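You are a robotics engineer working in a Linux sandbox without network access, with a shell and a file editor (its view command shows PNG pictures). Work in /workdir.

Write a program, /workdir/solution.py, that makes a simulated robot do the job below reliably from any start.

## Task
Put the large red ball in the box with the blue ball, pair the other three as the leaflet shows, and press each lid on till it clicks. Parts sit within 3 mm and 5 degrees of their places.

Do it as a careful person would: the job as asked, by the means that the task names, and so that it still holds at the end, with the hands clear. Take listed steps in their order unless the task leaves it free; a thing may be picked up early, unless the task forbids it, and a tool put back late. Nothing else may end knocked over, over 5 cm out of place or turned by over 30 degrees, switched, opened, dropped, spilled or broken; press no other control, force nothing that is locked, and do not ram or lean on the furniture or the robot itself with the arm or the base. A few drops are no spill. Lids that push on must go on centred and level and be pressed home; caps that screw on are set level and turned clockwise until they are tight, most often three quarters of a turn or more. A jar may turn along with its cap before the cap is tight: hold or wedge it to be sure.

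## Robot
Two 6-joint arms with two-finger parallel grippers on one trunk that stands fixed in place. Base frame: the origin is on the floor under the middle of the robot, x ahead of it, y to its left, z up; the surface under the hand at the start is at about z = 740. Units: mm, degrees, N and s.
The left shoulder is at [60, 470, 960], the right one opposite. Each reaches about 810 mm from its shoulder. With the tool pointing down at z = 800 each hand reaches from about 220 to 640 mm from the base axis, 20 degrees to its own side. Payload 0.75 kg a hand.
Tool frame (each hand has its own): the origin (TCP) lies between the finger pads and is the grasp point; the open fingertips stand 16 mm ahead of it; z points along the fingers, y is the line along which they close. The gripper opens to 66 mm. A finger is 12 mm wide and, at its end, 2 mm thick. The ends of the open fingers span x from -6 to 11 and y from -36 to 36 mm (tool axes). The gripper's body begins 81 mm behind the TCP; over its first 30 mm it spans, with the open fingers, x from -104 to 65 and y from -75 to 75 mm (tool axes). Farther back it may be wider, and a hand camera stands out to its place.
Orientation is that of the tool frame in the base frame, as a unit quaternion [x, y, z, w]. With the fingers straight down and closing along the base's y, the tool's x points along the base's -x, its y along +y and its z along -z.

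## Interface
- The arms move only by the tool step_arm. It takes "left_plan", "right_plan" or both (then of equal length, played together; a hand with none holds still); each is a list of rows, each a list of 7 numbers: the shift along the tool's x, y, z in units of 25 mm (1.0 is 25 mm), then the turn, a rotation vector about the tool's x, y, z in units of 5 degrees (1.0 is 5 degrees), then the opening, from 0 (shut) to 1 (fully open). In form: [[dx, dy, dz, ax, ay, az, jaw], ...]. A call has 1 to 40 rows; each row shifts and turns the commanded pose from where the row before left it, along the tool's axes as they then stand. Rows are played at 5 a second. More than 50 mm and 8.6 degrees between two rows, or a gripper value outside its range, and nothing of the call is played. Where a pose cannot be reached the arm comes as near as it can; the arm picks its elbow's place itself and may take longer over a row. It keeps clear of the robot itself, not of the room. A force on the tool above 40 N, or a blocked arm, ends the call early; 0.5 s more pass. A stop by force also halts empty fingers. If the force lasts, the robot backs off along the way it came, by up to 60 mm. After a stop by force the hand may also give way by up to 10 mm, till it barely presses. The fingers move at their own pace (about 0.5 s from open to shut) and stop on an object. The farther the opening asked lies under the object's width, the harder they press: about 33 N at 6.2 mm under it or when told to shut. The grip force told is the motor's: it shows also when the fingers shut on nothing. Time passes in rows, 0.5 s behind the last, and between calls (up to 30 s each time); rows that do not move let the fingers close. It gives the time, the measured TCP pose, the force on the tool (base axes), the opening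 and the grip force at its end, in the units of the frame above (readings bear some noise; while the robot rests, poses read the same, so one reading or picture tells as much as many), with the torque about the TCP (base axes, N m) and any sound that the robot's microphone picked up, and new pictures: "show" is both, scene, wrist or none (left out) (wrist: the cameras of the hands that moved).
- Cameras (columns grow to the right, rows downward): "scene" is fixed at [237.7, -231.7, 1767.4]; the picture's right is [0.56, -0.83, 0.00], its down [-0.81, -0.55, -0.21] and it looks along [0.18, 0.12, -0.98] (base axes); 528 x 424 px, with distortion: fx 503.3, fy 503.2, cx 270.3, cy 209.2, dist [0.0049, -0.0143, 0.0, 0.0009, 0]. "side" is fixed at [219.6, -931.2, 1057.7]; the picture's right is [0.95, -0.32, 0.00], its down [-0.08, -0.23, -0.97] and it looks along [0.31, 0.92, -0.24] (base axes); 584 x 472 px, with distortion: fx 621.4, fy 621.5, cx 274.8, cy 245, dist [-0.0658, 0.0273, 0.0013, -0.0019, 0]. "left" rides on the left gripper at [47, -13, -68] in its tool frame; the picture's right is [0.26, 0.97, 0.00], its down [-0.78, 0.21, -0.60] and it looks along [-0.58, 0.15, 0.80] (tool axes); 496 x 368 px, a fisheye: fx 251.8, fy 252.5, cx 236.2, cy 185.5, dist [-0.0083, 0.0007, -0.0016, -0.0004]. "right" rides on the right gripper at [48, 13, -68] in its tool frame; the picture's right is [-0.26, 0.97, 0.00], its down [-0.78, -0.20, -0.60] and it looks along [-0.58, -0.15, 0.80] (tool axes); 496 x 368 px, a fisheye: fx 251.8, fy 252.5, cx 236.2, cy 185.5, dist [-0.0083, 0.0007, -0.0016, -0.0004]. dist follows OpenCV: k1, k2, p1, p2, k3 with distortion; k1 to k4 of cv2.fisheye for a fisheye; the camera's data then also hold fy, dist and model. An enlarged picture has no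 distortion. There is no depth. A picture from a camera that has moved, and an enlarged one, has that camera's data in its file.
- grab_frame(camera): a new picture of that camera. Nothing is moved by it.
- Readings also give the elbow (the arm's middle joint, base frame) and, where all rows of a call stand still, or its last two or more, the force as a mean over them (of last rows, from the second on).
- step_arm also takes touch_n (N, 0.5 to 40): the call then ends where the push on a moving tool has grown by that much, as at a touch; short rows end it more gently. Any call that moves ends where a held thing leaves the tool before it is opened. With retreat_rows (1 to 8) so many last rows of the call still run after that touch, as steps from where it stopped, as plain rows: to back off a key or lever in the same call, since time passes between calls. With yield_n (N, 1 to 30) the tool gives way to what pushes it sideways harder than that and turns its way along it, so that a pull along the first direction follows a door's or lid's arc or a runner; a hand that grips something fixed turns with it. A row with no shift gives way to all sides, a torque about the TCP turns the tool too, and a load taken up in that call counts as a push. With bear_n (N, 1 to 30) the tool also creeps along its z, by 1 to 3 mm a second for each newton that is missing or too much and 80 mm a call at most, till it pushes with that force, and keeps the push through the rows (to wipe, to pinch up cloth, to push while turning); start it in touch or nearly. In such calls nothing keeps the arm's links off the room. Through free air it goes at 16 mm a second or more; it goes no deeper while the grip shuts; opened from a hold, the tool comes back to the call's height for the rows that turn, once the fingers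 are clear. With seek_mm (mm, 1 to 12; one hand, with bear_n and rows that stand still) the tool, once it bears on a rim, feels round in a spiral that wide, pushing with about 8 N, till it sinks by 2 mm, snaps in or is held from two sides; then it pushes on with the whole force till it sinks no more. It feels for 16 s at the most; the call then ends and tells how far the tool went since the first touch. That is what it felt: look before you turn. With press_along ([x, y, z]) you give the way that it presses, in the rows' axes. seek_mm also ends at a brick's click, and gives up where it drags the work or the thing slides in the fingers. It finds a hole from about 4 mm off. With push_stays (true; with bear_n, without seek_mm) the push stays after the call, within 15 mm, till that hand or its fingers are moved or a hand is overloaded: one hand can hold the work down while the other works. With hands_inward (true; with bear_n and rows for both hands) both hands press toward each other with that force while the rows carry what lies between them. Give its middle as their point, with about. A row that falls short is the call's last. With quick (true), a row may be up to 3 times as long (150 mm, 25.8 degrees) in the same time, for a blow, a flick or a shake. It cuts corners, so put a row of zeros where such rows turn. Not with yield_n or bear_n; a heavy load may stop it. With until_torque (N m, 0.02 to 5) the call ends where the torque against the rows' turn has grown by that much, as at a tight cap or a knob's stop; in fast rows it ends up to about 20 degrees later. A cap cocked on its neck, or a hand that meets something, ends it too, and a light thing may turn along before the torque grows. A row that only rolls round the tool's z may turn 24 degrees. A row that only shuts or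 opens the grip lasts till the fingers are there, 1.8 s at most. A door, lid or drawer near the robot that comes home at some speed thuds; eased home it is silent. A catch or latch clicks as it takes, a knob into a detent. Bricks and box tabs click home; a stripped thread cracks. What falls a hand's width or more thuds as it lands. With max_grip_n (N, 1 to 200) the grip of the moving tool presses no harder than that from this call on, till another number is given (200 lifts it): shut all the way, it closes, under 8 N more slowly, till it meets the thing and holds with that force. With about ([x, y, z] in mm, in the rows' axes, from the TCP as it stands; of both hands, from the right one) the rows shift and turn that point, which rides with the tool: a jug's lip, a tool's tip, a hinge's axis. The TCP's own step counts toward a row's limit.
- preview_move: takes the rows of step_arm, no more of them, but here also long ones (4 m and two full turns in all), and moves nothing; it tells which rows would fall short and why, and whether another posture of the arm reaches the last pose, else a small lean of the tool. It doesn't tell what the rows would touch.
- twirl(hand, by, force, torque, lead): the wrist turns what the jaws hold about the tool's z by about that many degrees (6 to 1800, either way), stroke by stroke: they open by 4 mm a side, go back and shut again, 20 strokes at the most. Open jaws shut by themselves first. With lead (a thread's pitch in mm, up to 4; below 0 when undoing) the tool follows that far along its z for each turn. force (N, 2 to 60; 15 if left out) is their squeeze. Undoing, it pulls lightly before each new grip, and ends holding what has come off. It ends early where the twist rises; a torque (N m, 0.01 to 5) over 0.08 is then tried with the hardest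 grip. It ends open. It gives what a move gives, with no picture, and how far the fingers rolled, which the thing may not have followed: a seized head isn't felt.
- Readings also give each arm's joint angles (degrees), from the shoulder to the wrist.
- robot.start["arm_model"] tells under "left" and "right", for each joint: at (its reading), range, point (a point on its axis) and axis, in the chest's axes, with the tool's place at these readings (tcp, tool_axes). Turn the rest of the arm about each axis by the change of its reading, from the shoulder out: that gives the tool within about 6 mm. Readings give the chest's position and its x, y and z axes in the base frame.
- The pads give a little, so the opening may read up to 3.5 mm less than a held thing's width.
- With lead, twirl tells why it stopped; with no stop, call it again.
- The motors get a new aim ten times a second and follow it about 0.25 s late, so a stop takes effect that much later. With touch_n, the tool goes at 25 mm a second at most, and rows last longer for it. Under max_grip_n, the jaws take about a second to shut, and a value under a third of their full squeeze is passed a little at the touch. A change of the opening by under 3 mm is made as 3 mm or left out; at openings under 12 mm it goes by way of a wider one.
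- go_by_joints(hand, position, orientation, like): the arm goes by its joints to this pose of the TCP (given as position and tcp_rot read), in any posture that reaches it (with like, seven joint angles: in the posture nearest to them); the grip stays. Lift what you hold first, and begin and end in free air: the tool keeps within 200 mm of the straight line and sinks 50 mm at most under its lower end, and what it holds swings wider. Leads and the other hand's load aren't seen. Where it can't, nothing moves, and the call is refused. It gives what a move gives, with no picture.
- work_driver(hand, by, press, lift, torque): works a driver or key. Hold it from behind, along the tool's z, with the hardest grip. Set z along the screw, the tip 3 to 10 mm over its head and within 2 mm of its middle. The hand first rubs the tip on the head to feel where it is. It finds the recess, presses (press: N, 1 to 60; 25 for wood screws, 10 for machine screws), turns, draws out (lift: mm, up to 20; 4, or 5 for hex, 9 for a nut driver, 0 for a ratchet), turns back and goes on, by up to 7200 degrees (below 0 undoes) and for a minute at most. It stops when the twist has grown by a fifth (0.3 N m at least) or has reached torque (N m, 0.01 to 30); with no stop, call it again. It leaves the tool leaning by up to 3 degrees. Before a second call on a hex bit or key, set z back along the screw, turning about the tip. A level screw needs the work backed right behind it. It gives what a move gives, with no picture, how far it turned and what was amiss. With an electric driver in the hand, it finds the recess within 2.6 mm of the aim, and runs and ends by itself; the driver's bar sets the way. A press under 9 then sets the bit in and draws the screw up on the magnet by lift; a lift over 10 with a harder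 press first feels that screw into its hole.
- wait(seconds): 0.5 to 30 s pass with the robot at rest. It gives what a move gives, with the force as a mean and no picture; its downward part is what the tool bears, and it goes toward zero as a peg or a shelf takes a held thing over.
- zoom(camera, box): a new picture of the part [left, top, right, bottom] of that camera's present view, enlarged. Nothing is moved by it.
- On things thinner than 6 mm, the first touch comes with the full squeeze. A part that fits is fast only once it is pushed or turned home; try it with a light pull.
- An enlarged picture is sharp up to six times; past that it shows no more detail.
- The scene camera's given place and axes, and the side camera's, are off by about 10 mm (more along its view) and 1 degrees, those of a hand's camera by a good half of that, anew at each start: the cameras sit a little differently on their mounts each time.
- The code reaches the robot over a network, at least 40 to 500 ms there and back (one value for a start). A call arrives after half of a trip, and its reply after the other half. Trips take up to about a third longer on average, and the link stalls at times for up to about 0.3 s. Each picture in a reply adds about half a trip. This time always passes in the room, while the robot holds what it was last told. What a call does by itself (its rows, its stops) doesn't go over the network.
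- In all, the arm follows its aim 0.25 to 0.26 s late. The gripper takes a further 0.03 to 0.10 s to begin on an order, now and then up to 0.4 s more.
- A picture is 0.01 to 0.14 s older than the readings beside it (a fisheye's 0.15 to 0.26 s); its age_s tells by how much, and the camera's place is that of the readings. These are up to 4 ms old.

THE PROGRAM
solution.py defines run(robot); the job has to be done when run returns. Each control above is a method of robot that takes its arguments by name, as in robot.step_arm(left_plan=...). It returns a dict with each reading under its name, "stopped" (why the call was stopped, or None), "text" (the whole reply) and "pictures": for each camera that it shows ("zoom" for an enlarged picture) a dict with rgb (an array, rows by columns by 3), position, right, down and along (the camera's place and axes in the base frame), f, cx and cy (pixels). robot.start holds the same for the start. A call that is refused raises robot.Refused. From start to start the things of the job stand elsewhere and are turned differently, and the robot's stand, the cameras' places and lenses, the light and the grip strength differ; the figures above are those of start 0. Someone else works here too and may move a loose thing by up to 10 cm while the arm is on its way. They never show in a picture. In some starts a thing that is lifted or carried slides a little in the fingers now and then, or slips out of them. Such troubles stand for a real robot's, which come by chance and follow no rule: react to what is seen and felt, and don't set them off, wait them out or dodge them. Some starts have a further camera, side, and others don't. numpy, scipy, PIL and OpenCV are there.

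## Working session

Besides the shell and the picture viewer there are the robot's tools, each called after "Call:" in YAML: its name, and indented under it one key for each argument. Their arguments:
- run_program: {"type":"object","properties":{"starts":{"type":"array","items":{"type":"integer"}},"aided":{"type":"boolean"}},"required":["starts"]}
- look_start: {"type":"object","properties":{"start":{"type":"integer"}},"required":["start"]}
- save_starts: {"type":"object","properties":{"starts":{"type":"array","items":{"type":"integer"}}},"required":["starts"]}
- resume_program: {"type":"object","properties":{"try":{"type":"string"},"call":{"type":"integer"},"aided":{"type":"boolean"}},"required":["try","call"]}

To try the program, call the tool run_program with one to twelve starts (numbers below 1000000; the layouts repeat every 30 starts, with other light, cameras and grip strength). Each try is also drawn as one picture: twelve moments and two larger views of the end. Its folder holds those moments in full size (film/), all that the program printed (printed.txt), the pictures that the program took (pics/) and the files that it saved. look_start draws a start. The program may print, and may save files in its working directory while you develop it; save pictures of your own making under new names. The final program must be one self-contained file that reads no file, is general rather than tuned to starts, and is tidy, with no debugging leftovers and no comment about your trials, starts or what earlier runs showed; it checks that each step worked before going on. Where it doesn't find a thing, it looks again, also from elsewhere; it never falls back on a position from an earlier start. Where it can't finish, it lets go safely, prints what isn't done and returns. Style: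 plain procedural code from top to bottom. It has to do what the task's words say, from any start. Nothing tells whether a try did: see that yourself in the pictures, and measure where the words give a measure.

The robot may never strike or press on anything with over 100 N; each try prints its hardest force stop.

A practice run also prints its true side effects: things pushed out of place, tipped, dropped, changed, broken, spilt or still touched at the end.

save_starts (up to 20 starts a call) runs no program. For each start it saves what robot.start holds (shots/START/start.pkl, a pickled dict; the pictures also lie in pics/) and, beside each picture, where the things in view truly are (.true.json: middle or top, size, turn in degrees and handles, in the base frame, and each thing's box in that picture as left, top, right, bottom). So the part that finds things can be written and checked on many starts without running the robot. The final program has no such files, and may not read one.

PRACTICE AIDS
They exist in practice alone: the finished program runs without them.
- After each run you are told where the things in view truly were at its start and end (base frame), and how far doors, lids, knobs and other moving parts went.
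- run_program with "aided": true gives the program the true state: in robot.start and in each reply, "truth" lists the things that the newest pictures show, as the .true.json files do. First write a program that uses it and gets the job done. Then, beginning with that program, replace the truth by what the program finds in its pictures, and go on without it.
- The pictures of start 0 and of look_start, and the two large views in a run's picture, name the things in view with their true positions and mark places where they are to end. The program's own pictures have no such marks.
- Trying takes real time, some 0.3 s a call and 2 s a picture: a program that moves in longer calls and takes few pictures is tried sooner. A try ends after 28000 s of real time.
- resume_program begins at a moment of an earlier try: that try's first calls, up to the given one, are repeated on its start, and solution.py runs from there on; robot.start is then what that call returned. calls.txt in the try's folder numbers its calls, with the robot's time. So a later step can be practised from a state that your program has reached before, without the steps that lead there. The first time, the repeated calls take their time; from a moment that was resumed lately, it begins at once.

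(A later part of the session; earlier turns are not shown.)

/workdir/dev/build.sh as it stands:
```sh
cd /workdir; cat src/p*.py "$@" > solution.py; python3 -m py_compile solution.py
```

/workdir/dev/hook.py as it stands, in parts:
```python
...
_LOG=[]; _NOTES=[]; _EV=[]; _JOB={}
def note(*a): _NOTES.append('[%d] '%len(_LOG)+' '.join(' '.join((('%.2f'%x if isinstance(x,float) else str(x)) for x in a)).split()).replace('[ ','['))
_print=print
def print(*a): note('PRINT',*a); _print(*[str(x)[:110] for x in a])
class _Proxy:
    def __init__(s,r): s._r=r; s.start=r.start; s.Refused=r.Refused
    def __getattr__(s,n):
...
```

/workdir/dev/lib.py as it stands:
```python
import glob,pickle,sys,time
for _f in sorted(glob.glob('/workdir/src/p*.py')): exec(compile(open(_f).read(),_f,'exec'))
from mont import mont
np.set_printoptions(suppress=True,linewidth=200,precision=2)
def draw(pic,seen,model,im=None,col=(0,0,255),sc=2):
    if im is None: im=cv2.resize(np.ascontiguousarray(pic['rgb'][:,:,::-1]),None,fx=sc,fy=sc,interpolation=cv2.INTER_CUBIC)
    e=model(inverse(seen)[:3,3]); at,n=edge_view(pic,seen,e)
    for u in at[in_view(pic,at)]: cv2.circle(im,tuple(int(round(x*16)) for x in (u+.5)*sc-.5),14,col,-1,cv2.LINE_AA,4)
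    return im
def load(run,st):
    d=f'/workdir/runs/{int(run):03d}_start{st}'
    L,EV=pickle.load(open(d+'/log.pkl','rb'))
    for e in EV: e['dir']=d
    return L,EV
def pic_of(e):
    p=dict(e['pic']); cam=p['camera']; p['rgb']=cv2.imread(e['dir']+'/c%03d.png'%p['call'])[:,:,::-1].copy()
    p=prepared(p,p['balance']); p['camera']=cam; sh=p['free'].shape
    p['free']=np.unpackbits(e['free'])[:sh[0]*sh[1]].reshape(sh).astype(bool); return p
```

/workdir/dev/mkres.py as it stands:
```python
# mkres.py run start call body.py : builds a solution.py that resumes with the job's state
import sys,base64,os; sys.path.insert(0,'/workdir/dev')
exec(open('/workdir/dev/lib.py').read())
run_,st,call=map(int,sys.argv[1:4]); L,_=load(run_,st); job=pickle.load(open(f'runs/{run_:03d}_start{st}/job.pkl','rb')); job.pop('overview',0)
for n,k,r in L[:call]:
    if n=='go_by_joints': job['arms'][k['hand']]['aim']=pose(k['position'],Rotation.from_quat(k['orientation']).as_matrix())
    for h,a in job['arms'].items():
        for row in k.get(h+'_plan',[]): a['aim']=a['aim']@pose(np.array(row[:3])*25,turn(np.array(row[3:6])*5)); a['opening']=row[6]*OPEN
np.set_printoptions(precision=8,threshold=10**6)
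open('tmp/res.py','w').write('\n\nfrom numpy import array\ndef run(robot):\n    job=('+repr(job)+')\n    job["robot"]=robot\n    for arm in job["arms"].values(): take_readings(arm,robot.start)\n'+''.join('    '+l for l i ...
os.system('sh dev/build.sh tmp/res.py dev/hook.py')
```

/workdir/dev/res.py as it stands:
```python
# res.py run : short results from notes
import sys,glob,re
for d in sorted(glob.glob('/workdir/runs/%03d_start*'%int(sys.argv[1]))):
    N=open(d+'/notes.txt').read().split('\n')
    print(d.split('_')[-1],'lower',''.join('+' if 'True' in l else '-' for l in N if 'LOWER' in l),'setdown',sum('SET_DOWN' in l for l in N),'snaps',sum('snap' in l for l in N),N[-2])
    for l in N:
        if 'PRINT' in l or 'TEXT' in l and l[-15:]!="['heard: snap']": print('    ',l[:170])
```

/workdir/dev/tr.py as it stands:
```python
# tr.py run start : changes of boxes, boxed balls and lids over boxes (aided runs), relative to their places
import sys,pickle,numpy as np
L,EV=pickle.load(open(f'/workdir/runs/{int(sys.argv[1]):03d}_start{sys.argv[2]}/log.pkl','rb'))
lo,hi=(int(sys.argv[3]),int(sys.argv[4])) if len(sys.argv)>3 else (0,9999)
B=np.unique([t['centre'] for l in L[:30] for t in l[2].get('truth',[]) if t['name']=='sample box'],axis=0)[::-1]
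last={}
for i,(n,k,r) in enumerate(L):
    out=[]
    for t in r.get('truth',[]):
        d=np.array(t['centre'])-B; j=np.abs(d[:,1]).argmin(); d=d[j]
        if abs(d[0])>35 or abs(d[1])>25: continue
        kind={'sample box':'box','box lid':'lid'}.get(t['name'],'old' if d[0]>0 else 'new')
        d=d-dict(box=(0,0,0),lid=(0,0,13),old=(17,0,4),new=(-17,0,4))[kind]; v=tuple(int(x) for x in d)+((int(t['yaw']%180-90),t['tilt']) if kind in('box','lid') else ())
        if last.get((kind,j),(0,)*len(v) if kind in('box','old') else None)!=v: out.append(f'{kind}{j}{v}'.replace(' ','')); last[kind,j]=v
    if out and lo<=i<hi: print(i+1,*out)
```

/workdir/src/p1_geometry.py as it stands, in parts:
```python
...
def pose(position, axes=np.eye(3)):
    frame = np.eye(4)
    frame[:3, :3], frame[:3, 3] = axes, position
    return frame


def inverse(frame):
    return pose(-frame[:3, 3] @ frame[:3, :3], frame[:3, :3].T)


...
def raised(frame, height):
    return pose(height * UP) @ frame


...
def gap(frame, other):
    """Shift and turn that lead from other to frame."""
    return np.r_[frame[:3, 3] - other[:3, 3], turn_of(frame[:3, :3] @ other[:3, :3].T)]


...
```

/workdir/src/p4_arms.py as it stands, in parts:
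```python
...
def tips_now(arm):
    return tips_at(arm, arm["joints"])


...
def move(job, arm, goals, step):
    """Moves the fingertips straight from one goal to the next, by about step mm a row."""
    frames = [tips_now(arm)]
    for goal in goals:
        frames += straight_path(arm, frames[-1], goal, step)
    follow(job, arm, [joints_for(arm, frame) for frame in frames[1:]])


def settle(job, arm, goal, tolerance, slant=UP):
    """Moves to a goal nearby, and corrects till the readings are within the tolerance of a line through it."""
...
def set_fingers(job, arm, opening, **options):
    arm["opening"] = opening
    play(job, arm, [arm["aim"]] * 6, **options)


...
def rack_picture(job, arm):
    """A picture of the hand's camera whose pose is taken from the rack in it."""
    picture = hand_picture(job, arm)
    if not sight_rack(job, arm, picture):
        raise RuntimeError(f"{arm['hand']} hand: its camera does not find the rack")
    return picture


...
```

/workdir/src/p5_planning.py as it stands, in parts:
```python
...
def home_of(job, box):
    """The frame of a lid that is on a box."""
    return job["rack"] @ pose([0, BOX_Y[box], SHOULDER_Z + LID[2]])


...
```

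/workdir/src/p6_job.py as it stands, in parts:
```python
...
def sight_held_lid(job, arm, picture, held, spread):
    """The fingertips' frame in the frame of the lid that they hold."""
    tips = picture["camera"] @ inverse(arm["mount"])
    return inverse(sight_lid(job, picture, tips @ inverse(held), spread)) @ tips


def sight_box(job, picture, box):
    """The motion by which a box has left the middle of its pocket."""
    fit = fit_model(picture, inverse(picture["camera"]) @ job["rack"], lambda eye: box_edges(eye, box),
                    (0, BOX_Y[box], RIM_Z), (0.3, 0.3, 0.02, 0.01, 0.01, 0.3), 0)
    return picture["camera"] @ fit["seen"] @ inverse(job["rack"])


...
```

```bash
cd /workdir && cat dev/bias.py; awk -F'[][]' '$2>=148 && $2<=230' runs/028_start10/notes.txt | grep -v push | cut -c1-170
```

```text
# bias.py run starts... : seen minus true place of lids over the rack, by hold
import sys; sys.path.insert(0,'/workdir/dev')
exec(open('/workdir/dev/lib.py').read())
for st in sys.argv[2:]:
    L,EV=load(sys.argv[1],st); job=pickle.load(open(EV[0]['dir']+'/job.pkl','rb'))
    bx=[t['centre'] for l in L[:30] for t in l[2].get('truth',[]) if t['name']=='sample box']; c=np.unique(bx,axis=0).mean(0); M=job['rack']@pose([-c[0],-c[1],-TABLE])
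    G={}
    for e in EV:
        if e['kind']!='fit' or e['by']!='fit_lid' or e['pic']['name']=='scene' or e['spread'][1]!=1: continue
        cam=e['pic']['camera']; g=cam@e['fit']['seen']; loc=inverse(job['rack'])@g
        if abs(loc[0,3])>8 or abs(loc[1,3])>130: continue
        ts=[t for t in L[e['pic']['call']-1][2]['truth'] if t['name']=='box lid']
        t=min(ts,key=lambda t:length(apply(M,t['centre'])-g[:3,3])); d=g[:3,3]-apply(M,t['centre']); s=unit(g[:3,3]-cam[:3,3])
        G.setdefault((e['pic']['name'],int(round(1.5-loc[1,3]/80)),tuple((s*3).round())),[]).append(np.r_[s,d,(heading(loc)-t['yaw']+180)%180-90,tilt(g),t['tilt'],e['n']])
    for k,v in G.items():
        v=np.array(v); print(st,k[:2],len(v),int(v[0,-1]),'sight',v[:,:3].mean(0).round(1),'bias',v[:,3:7].mean(0).round(1),'sd',v[:,3:7].std(0).round(1),'tilt',v[:,7:9].mean(0).round(1))
[148] lid 0.84 [313. -33. 749.] [-1. -1.3 -0.2 0. -0. -1.4]
[148] lid 0.85 [315. -277. 749.] [-1.7 0.7 -0.2 0. -0. 2.5]
[148] lid 0.48 [615. -255. 749.] [1.2 0.4 -0.1 0. 0. 2.7]
[148] lid 0.64 [592. -131. 749.] [-0.2 -1.9 -0.1 0. -0. 2.2]
[148] LIDS [313. -33. 749. -19.] [315. -277. 749. -21.] [615. -255. 749. -45.] [592. -131. 749. 74.]
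[148] PICK_LID right [615. -255. 749.] [3. -3.] q [30. 74. 36. -21. 68. -94.]
[152] lid 0.95 [611. -253. 748.] [-3.4 -1.9 -0.9 0.1 -0. -1.7]
[155] lid 0.90 [611. -254. 749.] [-0.3 -0.4 0.2 -0. 0.2 0.1]
[155] settle 0 [0.2 0.2 -1.3 0. 0. -0. ]
[157] grip 47.10 30.70
[158] lid 0.91 [611. -253. 772.] [0.1 0.1 1.2 0.1 0.3 -0. ]
[158] PUT_LID right 2 [489. -50. 770.] [4. -0.] q [51. 66. 46. -19. 57. -116.]
[162] sight True 0.77 663 [0.1 0.2 -0. 0.1 -0.1 0. ]
[162] lid 0.63 [489. -50. 790.] [0.1 0. 0.7 -0.3 -1.9 -0.5]
[162] box [0. -0. -0.] 0.59
[164] sight True 0.74 667 [-0.1 -0.1 -0.2 -0. -0.1 0. ]
[164] lid 0.58 [488. -52. 782.] [-0.2 -0.1 -0.1 0.2 -1. -0.1]
[164] box [-0. -0.1 -0. ] 0.53
[173] settle 9 [0.3 0.3 -0.3 0.1 -0. -0.1]
[174] touch lower_lid went [-0.1 -0.2 -2.4] miss [1.4 1.6 5.3]
[175] touch lower_lid went [0.6 0.1 -0.4] miss [1.7 1.4 4.9]
[175] LOWER False [1.7 1.4 8.3]
[177] sight True 0.67 661 [-0.2 0.1 -0. -0.1 -0.2 -0.1]
[177] lid 0.57 [489. -49. 783.] [0.1 -0.1 0.1 0.3 1.4 0.3]
[177] box [0.3 -0.3 -0.2] 0.63
[184] settle 7 [0.3 0.5 0.8 0.1 -0. -0.1]
[185] touch lower_lid went [-1.3 -2.3 -5.3] miss [0.3 -0.3 3.5]
[186] touch lower_lid went [-0.4 0.1 -3.2] miss [0.2 0.9 0.2]
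[187] touch lower_lid went [0.1 1.7 -2.4] miss [-0.4 1. 0.3]
[187] LOWER True [-0.4 1. 1.3]
[189] PRESS 2
[191] sight True 0.71 619 [-0.1 -0.3 0.2 -0.1 -0.1 -0.1]
[193] settle 1 [1.1 -0.5 1.3 -0. -0.2 0. ]
[194] touch press_lid went [-1.2 0.4 -10.2] miss [-0.1 -0.1 2.1]
[198] TEXT ['heard: snap']
[202] lid 0.85 [313. -33. 749.] [-1. -1.2 -0.2 0. -0. -1.4]
[202] lid 0.84 [315. -277. 749.] [-1.7 0.7 -0.2 0. -0. 2.5]
[202] lid 0.63 [592. -131. 749.] [-0.2 -1.9 -0.1 0. -0. 2. ]
[202] lid 0.40 [199. 30. 749.] [3.2 -3.5 -0. -0. 0. -0.3]
[202] LIDS [313. -33. 749. -19.] [315. -277. 749. -22.] [592. -131. 749. 74.]
[202] PICK_LID right [315. -277. 749.] [-2. 1.] q [32. 37. 107. 16. 45. 45.]
[206] lid 0.94 [314. -276. 748.] [-1.3 0.1 -1. -0.2 0.2 0.1]
[209] lid 0.88 [313. -277. 749.] [0. -0.4 0.4 0. -0.2 0. ]
[209] settle 0 [1.3 0.4 -1.6 0.1 0.2 -0. ]
[211] grip 47.10 31.20
[212] lid 0.85 [312. -277. 774.] [-1.2 -0. 1.7 0.1 -0.2 -0.1]
[212] PUT_LID right 3 [488. -130. 770.] [2. 0.] q [43. 58. 61. -8. 54. -129.]
[217] sight True 0.71 555 [-0.1 -0. -0.1 0. -0.2 0.1]
[217] lid 0.64 [489. -130. 792.] [-0.3 0.1 1.3 -0.4 1.9 -0. ]
[217] box [-0. 0. 0.] 0.70
[219] sight True 0.69 491 [-0.1 -0.2 -0.1 0.1 -0.1 -0.1]
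[219] lid 0.75 [487. -129. 783.] [0.1 -0. 0.1 -0.1 0.3 -0.4]
[219] box [-0. 0.1 -0.1] 0.59
[226] settle 7 [0.1 -0.3 0.3 -0. -0.1 -0.1]
[227] touch lower_lid went [-1.8 -1.5 -7.8] miss [0.2 0.3 0.5]
[228] touch lower_lid went [1.3 1.4 -2.1] miss [0.8 0.7 0.9]
[228] LOWER True [0.8 0.7 1.9]
[230] PRESS 3
```

```bash
cd /workdir && python3 dev/show.py 28 10 2 1.6 157 162 164 177; python3 - <<'E'
import pickle
L,EV=pickle.load(open('/workdir/runs/028_start10/log.pkl','rb'))
print(L[161][2]['truth'][:3]); print(L[160][2]['text'])
E
```

```text
[{'name': 'sample box', 'centre': [485.0, 130.0, 759.0], 'size': [48.0, 74.0, 22.0], 'yaw': -90.0, 'tilt': 0, 'foot_top_z': [748.0, 770.0]}, {'name': 'large ball', 'centre': [501.0, 130.0, 763.0], 'size': [22.0, 22.0, 22.0], 'yaw': -90.0, 'tilt': 0, 'foot_top_z': [752.0, 774.0]}, {'name': 'sample box', 'centre': [485.0, 50.0, 759.0], 'size': [48.0, 74.0, 22.0], 'yaw': -90.0, 'tilt': 0, 'foot_top_z': [748.0, 770.0]}]
time: 408.9
left_position: [373.9, 556.7, 925.7]
left_tcp_rot: [0.715, 0.699, 0.001, -0.012]
left_ft_force: [-0.8, -0.2, 0.0]
left_ft_torque: [0.0, -0.02, 0.0]
left_gripper_width: 25.3
left_grasp_force: 0.0
left_joint angles: [-14.7, 0.0, 0.0, 116.7, -1.5, 63.9, -105.4]
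left_elbow: [117.0, 485.1, 1260.2]
right_position: [477.0, -38.3, 799.2]
right_tcp_rot: [0.984, -0.033, 0.173, -0.001]
right_ft_force: [0.6, 0.8, -0.5]
right_ft_torque: [-0.07, 0.02, -0.03]
right_gripper_width: 47.1
right_grasp_force: 31.0
right_joint angles: [51.2, 53.2, 0.0, 57.4, -18.6, 58.5, -116.7]
right_elbow: [233.0, -254.9, 1092.1]
right joints allow a turn about the tool's z of: [290.0, -50.0]
chest position: [0.1, -0.1, 960.2]
chest axes: [[1.0, 0.0, 0.0], [0.0, 1.0, 0.0], [0.0, 0.0, 1.0]][ WARN:0@0.291] global loadsave.cpp:275 findDecoder imread_('/workdir/runs/028_start10/c157.png'): can't open/read file: check file path/integrity
Traceback (most recent call last):
  File "/workdir/dev/show.py", line 7, in <module>
    im=cv2.resize(cv2.imread(d+'/c%03d.png'%c),None,fx=sc,fy=sc,interpolation=cv2.INTER_CUBIC); txt=str(c)
cv2.error: OpenCV(4.12.0) /io/opencv/modules/imgproc/src/resize.cpp:4208: error: (-215:Assertion failed) !ssize.empty() in function 'resize'
```

```bash
cd /workdir && python3 dev/show.py 28 10 2 1.8 158 162 212 217
```

```text
(no output)
```

View /workdir/tmp/m.png

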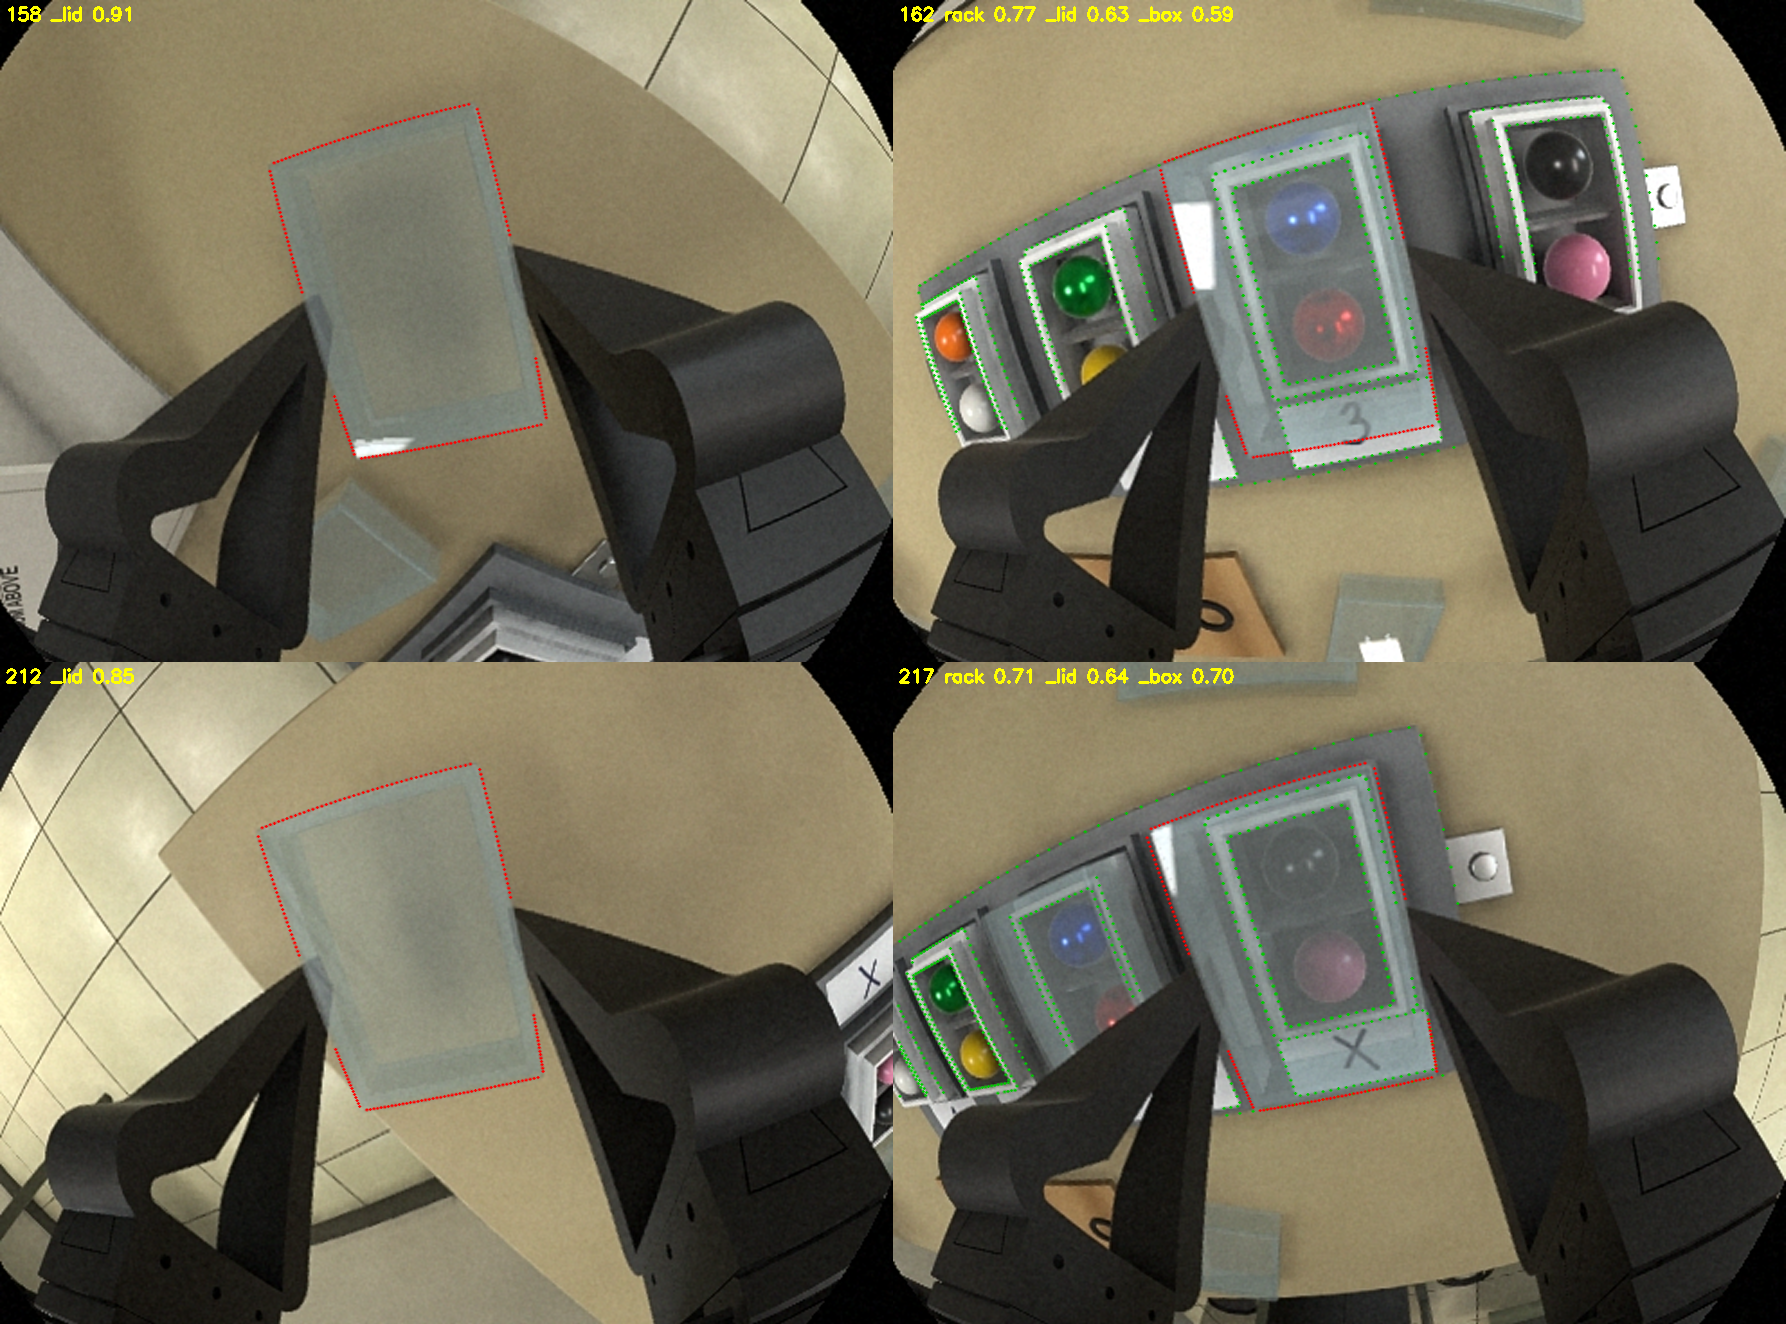

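```bash
cd /workdir && cat > dev/low.py <<'E'
# low.py runs... : every lowering with the true lid offsets and how far the balls moved
import sys,pickle,glob,re,numpy as np
rows=[]
for run in sys.argv[1:]:
  for d in sorted(glob.glob('/workdir/runs/%03d_start*'%int(run))):
    L,EV=pickle.load(open(d+'/log.pkl','rb')); N=open(d+'/notes.txt').read().split('\n')
    B=np.unique([t['centre'] for l in L[:30] for t in l[2].get('truth',[]) if t['name']=='sample box'],axis=0)[::-1]
    def state(c,j):
        o={}
        for cc in range(max(c-6,1),c+1):
          for t in L[cc-1][2].get('truth',[]):
            dd=np.array(t['centre'])-B[j]
            if abs(dd[0])>35 or abs(dd[1])>25: continue
            kind={'sample box':'box','box lid':'lid'}.get(t['name'],'old' if dd[0]>0 else 'new')
            dd=dd-dict(box=(0,0,0),lid=(0,0,13),old=(17,0,4),new=(-17,0,4))[kind]
            o[kind]=np.r_[dd,t['yaw']%180-90,t['tilt']].astype(int)
        return o
    touches=[]
    for l in N:
        m=re.match(r'\[(\d+)\] (.*)',l)
        if not m: continue
        c,s=int(m[1]),m[2]
        if s.startswith('PUT_LID'): hand,box=s.split()[1][0],int(s.split()[2]); firstsight=None
        if s.startswith('box') and firstsight is None: firstsight=c
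        if s.startswith('touch lower'): touches.append(c)
        if s.startswith('LOWER') and touches:
            a,b=state(touches[0]-1,box),state(c+1,box)
            mv=max(np.abs(a[k][:2]-b[k][:2]).max() for k in('old','new') if k in a and k in b)
            f=lambda v:','.join(map(str,v))
            rows.append((mv,a['lid'][4],'True' in s,f"{d[-11:].split('/')[-1]} {hand}{box} c{touches[0]} {'+' if 'True' in s else '-'} mv{mv} t0={state(firstsight,box)['lid'][4]} | "+' '.join(f(state(t,box)['lid'])+('T%d'%state(t,box)['box'][4] if state(t,box)['box'][4] else '') for t in [touches[0]-1]+touches)))
            touches=[]
for r in rows:
    if r[0]>=2 or not r[2]: print(r[3])
for t in range(5):
    s=[r for r in rows if r[1]==t]
    if s: print('tilt',t,len(s),'missed',sum(not r[2] for r in s),'moved>=2',sum(r[0]>=2 for r in s),'>=4',sum(r[0]>=4 for r in s))
E
python3 dev/low.py 25 26 27 28
```

```text
028_start1 r3 c171 - mv1 t0=0 | -1,0,11,0,0 0,-1,9,0,1 -1,-1,8,0,1
028_start10 r2 c174 - mv1 t0=0 | 2,2,11,1,3 2,1,9,1,3 2,1,9,1,2
028_start10 r2 c185 + mv4 t0=0 | 2,1,12,0,1 1,-1,7,0,2T1 0,-1,4,0,2 0,1,1,0,1
028_start11 r1 c300 + mv7 t0=0 | 1,1,12,0,2 0,-1,6,0,3T2 0,0,2,0,2
028_start11 l0 c341 - mv1 t0=2 | 4,0,15,-1,1 3,1,8,-1,1 4,0,8,-1,1 4,0,8,-1,1 4,-1,7,-1,0
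028_start15 r3 c223 - mv1 t0=1 | 0,1,12,0,0 -2,-1,7,0,0 -1,-1,6,0,0
028_start15 r3 c227 - mv0 t0=1 | -1,0,11,0,0 -2,0,7,0,0 -1,0,7,0,0
028_start6 r1 c250 + mv2 t0=3 | 1,1,12,0,2 -1,-1,6,-1,2 0,-1,3,0,2T1
028_start6 l0 c312 - mv1 t0=1 | 2,0,12,0,1 1,0,7,0,1 0,0,6,0,1
028_start8 r3 c289 - mv2 t0=0 | 2,2,7,0,0 1,1,1,0,1 1,1,1,0,1
tilt 0 22 missed 4 moved>=2 1 >=4 0
tilt 1 37 missed 2 moved>=2 1 >=4 1
tilt 2 4 missed 0 moved>=2 2 >=4 1
tilt 3 3 missed 1 moved>=2 0 >=4 0
tilt 4 1 missed 0 moved>=2 0 >=4 0
```

```bash
cd /workdir && cat > tmp/body.py <<'E'
job["covered"]=set(); job["lids"]=[]
arm=job["arms"]["right"]; box=2; home=home_of(job,box)
def tr():
    T=_LOG[-1][2]['truth']; c=np.array([485,-30,0])
    return [(t['name'][-3:],*(np.array(t['centre'])-c).astype(int).tolist(),t['tilt']) for t in T if abs(t['centre'][0]-485)<35 and abs(t['centre'][1]+30)<25 and t['name']!='large ball']
held=inverse(raised(home,19))@tips_now(arm)
loose=0
for dx,dy in [(0,0),(0,0),(.5,0),(-.5,0),(0,.5),(0,-.5),(1,0),(-1,0),(0,1),(0,-1),(.7,.7),(-.7,-.7),(1.5,0),(-1.5,0),(0,1.5),(0,-1.5),(2,0),(0,2),(0,-2)]:
    picture=rack_picture(job,arm)
    held=sight_held_lid(job,arm,picture,held,(2,0.3,2,0.3,0.5+3*loose,0.5))
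    goal=sight_box(job,picture,box)@home@held; goal=tips_now(arm)@arm["mount"]@inverse(picture["camera"])@goal
    settle(job,arm,pose([dx,dy,11])@goal,0.35)
    e=gap(tips_now(arm),goal); a=tr()
    set_fingers(job,arm,56)
    b=tr(); note('DROP',(dx,dy),e[:3],a,b)
    loose=max(t[4] for t in b)>2
    settle(job,arm,raised(goal,1),0.8)
    set_fingers(job,arm,0)
    move(job,arm,[raised(tips_now(arm),14)],2)
E
python3 dev/mkres.py 28 10 161 tmp/body.py
```

```text
(no output)
```

Call:
resume_program:
  try: "028_start10"
  call: 161
  aided: true

```text
start 10: the program ran to its end; ended at 970 s after 255 calls; force stops 0; side effects: pair lid1 is still touched; picture: runs/029_start10/film.png
truly, at the start (base frame, mm): sample box middle [485.0, 130.0, 759.0], turned -90.0 degrees; large ball middle [502.0, 130.0, 763.0], turned -90.0 degrees; sample box middle [485.0, 50.0, 759.0], turned -90.0 degrees; large ball middle [502.0, 50.0, 763.0], turned -90.0 degrees; sample box middle [485.0, -30.0, 759.0], turned -90.0 degrees; large ball middle [502.0, -30.0, 763.0], turned -90.0 degrees; sample box middle [485.0, -110.0, 759.0], turned -90.0 degrees; large ball middle [502.0, -110.0, 763.0], turned -90.0 degrees; large ball middle [557.0, 251.0, 751.0], turned 137.0 degrees; large ball middle [395.0, -41.0, 751.0], turned -48.0 degrees; large ball middle [591.0, 163.0, 751.0], turned -113.0 degrees; large ball middle [300.0, 340.0, 751.0], turned 2.0 degrees; box lid middle [608.0, -233.0, 749.0], turned -137.0 degrees; box lid middle [307.0, -15.0, 749.0], turned 71.0 degrees; box lid middle [583.0, -110.0, 749.0], turned 164.0 degrees; box lid middle [310.0, -257.0, 749.0], turned 69.0 degrees
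truly, at the end (base frame, mm): sample box middle [485.0, 130.0, 759.0], turned -90.0 degrees; large ball middle [501.0, 130.0, 763.0], turned -90.0 degrees; sample box middle [485.0, 50.0, 759.0], turned -90.0 degrees; large ball middle [501.0, 50.0, 763.0], turned -90.0 degrees; sample box middle [485.0, -30.0, 759.0], turned -90.0 degrees; large ball middle [501.0, -34.0, 763.0], turned -62.0 degrees; sample box middle [485.0, -110.0, 759.0], turned -90.0 degrees; large ball middle [502.0, -110.0, 763.0], turned -90.0 degrees; large ball middle [468.0, 130.0, 763.0], turned -17.0 degrees; large ball middle [469.0, 50.0, 763.0], turned 158.0 degrees; large ball middle [470.0, -35.0, 763.0], turned 75.0 degrees; large ball middle [469.0, -110.0, 763.0], turned -176.0 degrees; box lid middle [486.0, -30.0, 789.0], turned -90.0 degrees; box lid middle [307.0, -15.0, 749.0], turned 71.0 degrees; box lid middle [583.0, -110.0, 749.0], turned 164.0 degrees; box lid middle [310.0, -257.0, 749.0], turned 69.0 degrees
```

```bash
cd /workdir && grep -E "DROP|TEXT" runs/029_start10/notes.txt | cut -c1-170; grep settle runs/029_start10/notes.txt | awk '{printf "%s ",$3}'
```

```text
[6] DROP (0, 0) [-0.3 0.2 9.5] [('box', 0, 0, 759, 0), ('lid', 0, 0, 782, 0)] [('box', 0, 0, 759, 0), ('lid', 0, 0, 773, 0)]
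[17] DROP (0, 0) [-0. 0.3 11.7] [('box', 0, 0, 759, 0), ('lid', 0, 1, 784, 1)] [('box', 0, 0, 759, 0), ('lid', 0, 0, 773, 0)]
[23] DROP (0.5, 0) [0.5 -0.1 11.9] [('box', 0, 0, 759, 0), ('lid', 1, 0, 784, 0)] [('box', 0, 0, 759, 0), ('lid', 0, 0, 773, 0)]
[35] DROP (-0.5, 0) [-0.2 -0.1 10.6] [('box', 0, 0, 759, 0), ('lid', 0, 0, 783, 0)] [('box', 0, 0, 759, 0), ('lid', 0, 0, 773, 0)]
[53] DROP (0, 0.5) [-0.1 0.5 9.5] [('box', 0, 0, 759, 0), ('lid', 0, 0, 782, 1)] [('box', 0, 0, 759, 0), ('lid', 0, -1, 773, 0)]
[62] DROP (0, -0.5) [-0.3 -0.4 10.3] [('box', 0, 0, 759, 0), ('lid', 0, -1, 782, 1)] [('box', 0, 0, 759, 0), ('lid', 0, 0, 773, 0)]
[73] DROP (1, 0) [0.8 -0.2 10.4] [('box', 0, 0, 759, 0), ('lid', 1, -1, 782, 0)] [('box', 0, 0, 759, 0), ('lid', 0, 0, 773, 0)]
[86] DROP (-1, 0) [-0.9 -0.2 10.1] [('box', 0, 0, 759, 0), ('lid', -1, -1, 782, 0)] [('box', 0, 0, 759, 0), ('lid', 0, 0, 773, 0)]
[93] DROP (0, 1) [-0.1 1.3 10.4] [('box', 0, 0, 759, 0), ('lid', 0, 0, 783, 0)] [('box', 0, 0, 759, 0), ('lid', 0, 0, 773, 0)]
[109] DROP (0, -1) [0. -1. 10.2] [('box', 0, 0, 759, 0), ('lid', 0, -1, 782, 0)] [('box', 0, 0, 759, 0), ('lid', 0, 0, 773, 0)]
[125] DROP (0.7, 0.7) [0.7 0.9 10. ] [('box', 0, 0, 759, 0), ('lid', 1, 0, 782, 1)] [('box', 0, 0, 759, 0), ('lid', 0, 0, 773, 0)]
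[147] DROP (-0.7, -0.7) [-0.9 -0.7 10.5] [('box', 0, 0, 759, 0), ('lid', -1, -1, 782, 1)] [('box', 0, 0, 759, 0), ('lid', 0, 0, 773, 0)]
[159] DROP (1.5, 0) [1.5 -0.2 10.6] [('box', 0, -1, 759, 0), ('lid', 1, -1, 782, 1)] [('box', 0, 0, 759, 0), ('lid', -1, 0, 773, 0)]
[173] DROP (-1.5, 0) [-1.5 -0.3 10.2] [('box', 0, 0, 759, 0), ('lid', -1, -1, 782, 0)] [('box', 0, 0, 759, 0), ('lid', 0, 0, 773, 0)]
[190] DROP (0, 1.5) [0. 1.3 12.4] [('box', 0, 0, 759, 0), ('lid', 0, 1, 784, 0)] [('box', 0, 0, 759, 0), ('lid', 0, 0, 773, 0)]
[208] DROP (0, -1.5) [0.2 -1.3 11.5] [('box', 0, 0, 759, 0), ('lid', 0, -2, 784, 0)] [('box', 0, 0, 759, 0), ('lid', 0, 0, 773, 0)]
[221] DROP (2, 0) [2. -0.3 11.2] [('box', 0, 0, 759, 0), ('lid', 2, -1, 783, 1)] [('box', 0, 0, 759, 0), ('lid', 3, 0, 775, 7)]
[236] DROP (0, 2) [0. 1.6 12. ] [('box', 0, 0, 759, 0), ('lid', 0, 1, 784, 0)] [('box', 0, 0, 759, 0), ('lid', 0, 0, 773, 0)]
[249] DROP (0, -2) [-0.1 -2.3 11.3] [('box', 0, 1, 759, 0), ('lid', 0, -2, 783, 0)] [('box', 0, 0, 759, 0), ('lid', 0, -1, 775, 6)]
4 4 3 1 1 4 4 5 9 2 3 2 5 2 7 1 2 4 8 5 7 3 15 3 5 2 8 2 11 7 7 3 6 1 10 4 5 4 
```

```bash
cd /workdir && python3 dev/tr.py 29 10 | grep -E "old2|new2" | sed -E 's/lid2[^ ]*//' | tr '\n' ';' | cut -c1-2500
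```

```text
1 old1(-1,0,0) old2(-1,0,0) new1(0,0,0) new2(1,0,0) new3(1,0,0) new4(1,0,0) lid3(0,0,19,0,0);
```

```bash
cd /workdir && sed -i 's/^B=np.unique.*/B=np.array(sorted({round(t["centre"][1]\/10):t["centre"] for l in L[:30][::-1] for t in l[2].get("truth",[]) if t["name"]=="sample box"}.values(),key=lambda c:-c[1]))/' dev/tr.py && python3 dev/tr.py 29 10 | grep -E "old2|new2" | sed -E 's/(lid|box)2[^ ]*//g' | tr '\n' ';' | cut -c1-2500
```

```text
1 old0(-1,0,0) old1(-1,0,0) new0(0,0,0) new1(1,0,0) new2(1,0,0) new3(1,0,0) ;6 old2(-1,0,0) ;11  old2(0,0,0) ;12  new2(3,4,0) ;20  old2(0,1,0) new2(3,1,0) ;28 new2(2,1,0);29 old2(1,2,0) new2(3,-5,0) ;42 old2(0,1,0) new2(2,3,0) ;56 new2(3,4,0) ;57 old2(0,-2,0) new2(1,5,0) ;62 old2(0,-1,0) new2(2,5,0) ;65 old2(0,-2,0) ;66 new2(1,-6,0) ;73 new2(0,-4,0) ;76 new2(1,-4,0) ;77 new2(0,-5,0) ;88  old2(0,-3,0) new2(0,-6,0) ;89  old2(0,6,0) new2(0,5,0) ;98  old2(0,5,0) ;99  old2(-2,6,0) new2(-1,5,0) ;109 new2(-1,6,0) ;115 old2(-2,5,0) new2(-1,5,0) ;116 old2(-1,-4,0) new2(-1,-5,0) ;130 old2(-1,-5,0) ;152 old2(-1,-6,0) new2(-1,-6,0) ;163 old2(-5,-3,0) new2(4,4,0) ;176 old2(-3,-2,0) ;177 old2(-4,-2,0) ;198  old2(-4,-3,0) new2(3,4,0) ;199  old2(-4,-5,0) new2(4,2,0) ;213 old2(0,5,0) new2(2,5,0) ;223 new2(2,6,0) ;224 old2(-1,6,0) new2(2,5,0) ;236 old2(-1,5,0) ;242 old2(0,-4,0) new2(2,1,0) ;254 old2(-1,-4,0) ;255 new2(2,-5,0) ;
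```

```bash
cd /workdir && awk -F'[][]' '$2>=112 && $2<=180' runs/028_start15/notes.txt | grep -v " lid " | cut -c1-170; python3 dev/show.py 28 15 2 1.5 130 134 138 143
```

```text
[112] ball white 0.00 [482. 52. 755.] [-3.6 1.4 -0.9]
[112] SEEK white (([317., -53., 751.]), ([-209.8, -89.4, -12. ]))
[112] PICK_BALL right white [317. -53. 746.] [0. 0.] q [58. 52. 75. 2. 51. 59.]
[116] ball white 0.84 [317. -53. 751.] [0. -0.1 1.1]
[119] ball white 0.51 [317. -53. 752.] [0.5 -0.5 -1.7]
[120] settle 1 [-0.9 0.1 0.8 -0. 0.2 0.1]
[121] ball white 0.55 [318. -53. 750.] [0.3 0.2 -0.8]
[122] settle 1 [0.8 0.3 1.3 0.2 -0.1 -0.1]
[123] ball white 0.54 [318. -53. 750.] [-0.4 -0.2 0.5]
[125] grip 20.20 26.90
[125] PUT_BALL right white 0 [529. 38. 773.] [4. 2.] q [50. 71. 39. -12. 42. -151.]
[130] sight True 0.55 252 [0.3 -0. 0.2 0.4 -0. -0. ]
[130] ball white 0.39 [527. 37. 790.] [3.6 5.1 -2.2]
[131] settle 1 [-0. -0.1 -1.3 0. -0.1 -0.1]
[133] settle 2 [-0.6 -0.2 -0.5 -0.1 0.2 0. ]
[134] sight True 0.53 258 [0.1 0.4 0.2 -0. -0.1 0.1]
[134] ball white 0.43 [523. 32. 777.] [0.7 0.4 1.7]
[135] settle 1 [1. 0.8 -0.5 0.1 -0.1 -0.3]
[137] settle 2 [0.1 -0.3 -0.4 -0.2 -0.2 0.3]
[138] sight True 0.50 255 [0.1 0.2 0.1 0.1 0.1 0.1]
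[138] ball white 0.43 [527. 36. 777.] [0.7 0.4 1.3]
[143] ball white 0.00 [482. -25. 755.] [0. -0.7 0. ]
[144] ball white 0.00 [482. 52. 755.] [-3.6 1.4 -0.9]
[145] ball white 0.00 [482. -58. 755.] [-0. -2. 0.2]
[149] ball white 0.00 [538. 105. 755.] [-0.3 -1.6 0. ]
[150] ball white 0.00 [270. 248. 755.] [-4.1 -0.2 1.3]
[151] ball white 0.00 [185. 328. 755.] [-2. -1.1 1.5]
[154] ball white 0.00 [485. -134. 755.] [-1.4 4.1 -1.3]
[155] ball white 0.00 [482. -22. 755.] [-2.7 -0.9 0.2]
[156] ball white 0.00 [485. -55. 755.] [-1.7 0.7 -0.7]
[159] ball white 0.00 [548. 102. 755.] [-0.9 -3. -1.4]
[160] ball white 0.00 [486. 58. 755.] [2.5 -2.5 0.1]
[165] ball white 0.00 [484. -190. 755.] [-1.2 -1.3 -2.3]
[166] ball white 0.00 [482. -112. 755.] [2.7 -2.8 -2.4]
[167] ball white 0.00 [484. -222. 755.] [-2.5 -0.8 2.6]
[170] ball white 0.00 [531. 46. 755.] [-1.3 0.1 -3.2]
[171] ball white 0.00 [482. 19. 755.] [-0.2 -2.6 3.7]
[172] ball white 0.00 [481. -26. 755.] [1.5 -2.8 1. ]
[175] ball white 0.00 [531. -200. 755.] [-0.3 -1.2 0.8]
[176] ball white 0.00 [490. -220. 755.] [-2.1 -1.7 -0.1]
[177] ball white 0.00 [489. -189. 755.] [0.3 -1.6 2.1]
[178] SEEK white None
[180] ball pink 0.84 [661. -91. 755.] [-1.2 2. -1.6]
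[180] SEEK pink (([661., -90., 751.]), ([133.7, 113.6, -12. ]))
[180] PICK_BALL right pink [663. -88. 747.] [4. 4.] q [29. 75. 38. 20. 30. -28.]
```

View /workdir/tmp/m.png

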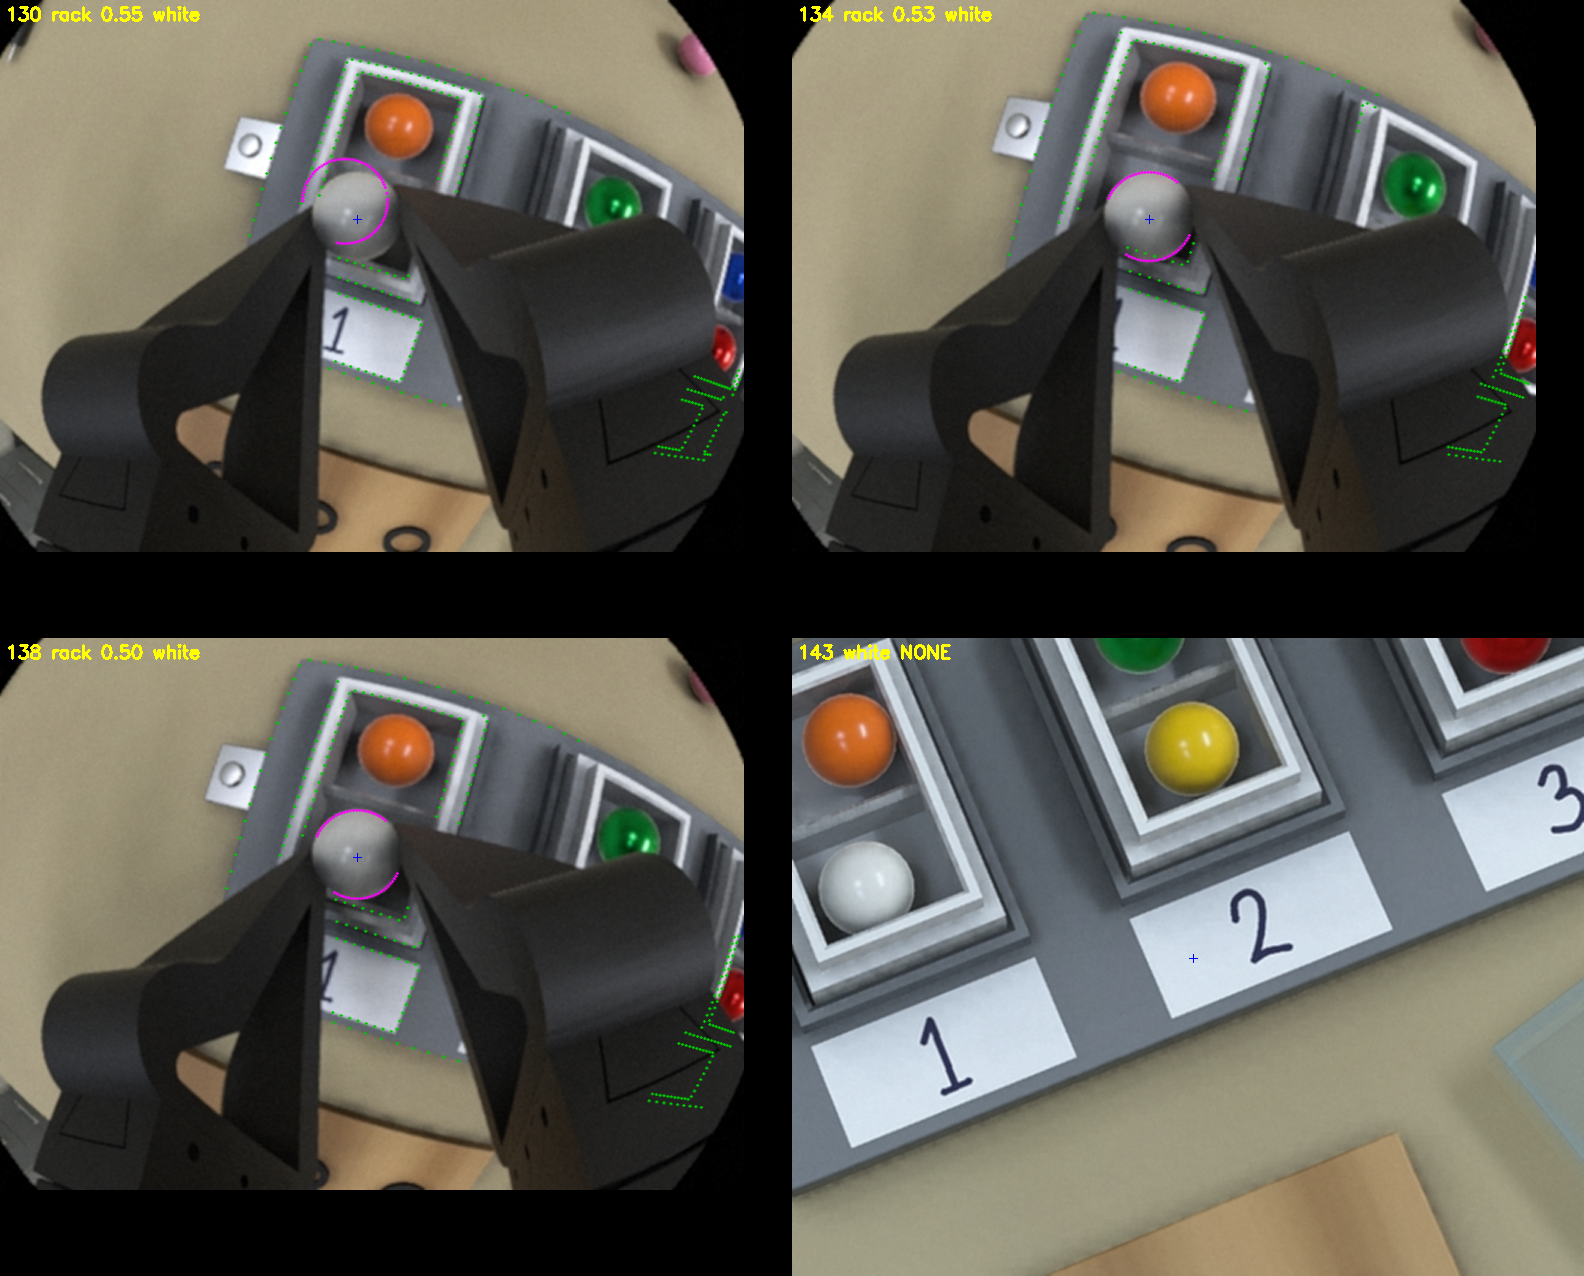

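```bash
cd /workdir && python3 - <<'E'
import pickle,numpy as np
L,EV=pickle.load(open('/workdir/runs/028_start15/log.pkl','rb'))
for c in range(130,142):
    n,k,r=L[c-1]
    T=[(t['name'][-4:],*map(int,t['centre']),t['tilt'],int(t['yaw'])) for t in r.get('truth',[]) if abs(t['centre'][1]-55)<40 and abs(t['centre'][0]-540)<50]
    print(c,n,r.get('time'),r.get('right_position'),r.get('right_gripper_width'),r.get('right_ft_force'),T)
E
```

```text
130 grab_frame None None None None [(' box', 535, 30, 759, 0, -90), ('ball', 551, 30, 763, 0, -90), ('ball', 519, 31, 792, 30, -121)]
131 step_arm 335.5 [507.0, 18.6, 796.9] 20.2 [-0.5, -0.1, 0.1] [(' box', 535, 30, 759, 0, -90), ('ball', 551, 30, 763, 0, -90), ('ball', 515, 25, 789, 30, -121)]
132 step_arm 338.6 [507.3, 19.5, 787.3] 20.2 [0.5, -0.3, -0.5] [(' box', 535, 30, 759, 0, -90), ('ball', 551, 30, 763, 0, -90), ('ball', 516, 27, 780, 31, -121)]
133 step_arm 340.5 [506.6, 18.5, 785.8] 20.2 [-1.7, -0.8, 0.6] [(' box', 535, 30, 759, 0, -90), ('ball', 551, 29, 763, 2, -90), ('ball', 515, 25, 778, 30, -121)]
134 grab_frame None None None None [(' box', 535, 30, 759, 0, -90), ('ball', 551, 29, 763, 2, -90), ('ball', 515, 25, 778, 30, -121)]
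135 step_arm 343.2 [510.9, 23.6, 785.6] 20.2 [2.5, 2.0, -0.3] [(' box', 535, 30, 759, 0, -90), ('ball', 551, 29, 763, 2, -90), ('ball', 520, 30, 778, 30, -121)]
136 step_arm 345.1 [510.8, 23.6, 784.6] 20.2 [2.7, 2.5, -1.1] [(' box', 535, 30, 759, 0, -90), ('ball', 551, 29, 763, 2, -90), ('ball', 519, 30, 777, 31, -121)]
137 step_arm 347.1 [510.1, 22.4, 785.7] 20.2 [1.8, 0.4, -1.1] [(' box', 535, 30, 759, 0, -90), ('ball', 551, 29, 763, 2, -90), ('ball', 519, 29, 778, 30, -120)]
138 grab_frame None None None None [(' box', 535, 30, 759, 0, -90), ('ball', 551, 29, 763, 2, -90), ('ball', 519, 29, 778, 30, -120)]
139 step_arm 350.1 [509.2, 22.5, 785.8] 25.3 [-2.6, -1.8, -0.1] [(' box', 535, 30, 759, 0, -90), ('ball', 551, 24, 763, 31, -90), ('ball', 516, 34, 763, 33, -98)]
140 step_arm 353.6 [508.6, 23.7, 811.6] 25.3 [-0.2, -0.3, -1.0] [(' box', 535, 30, 759, 0, -90), ('ball', 552, 24, 763, 31, -90), ('ball', 516, 33, 763, 36, -95)]
141 step_arm 362.2 [371.8, -542.5, 924.7] 25.3 [0.6, -0.5, 0.0] [(' box', 535, 30, 759, 0, -90), ('ball', 552, 24, 763, 31, -90), ('ball', 516, 33, 763, 36, -95)]
```

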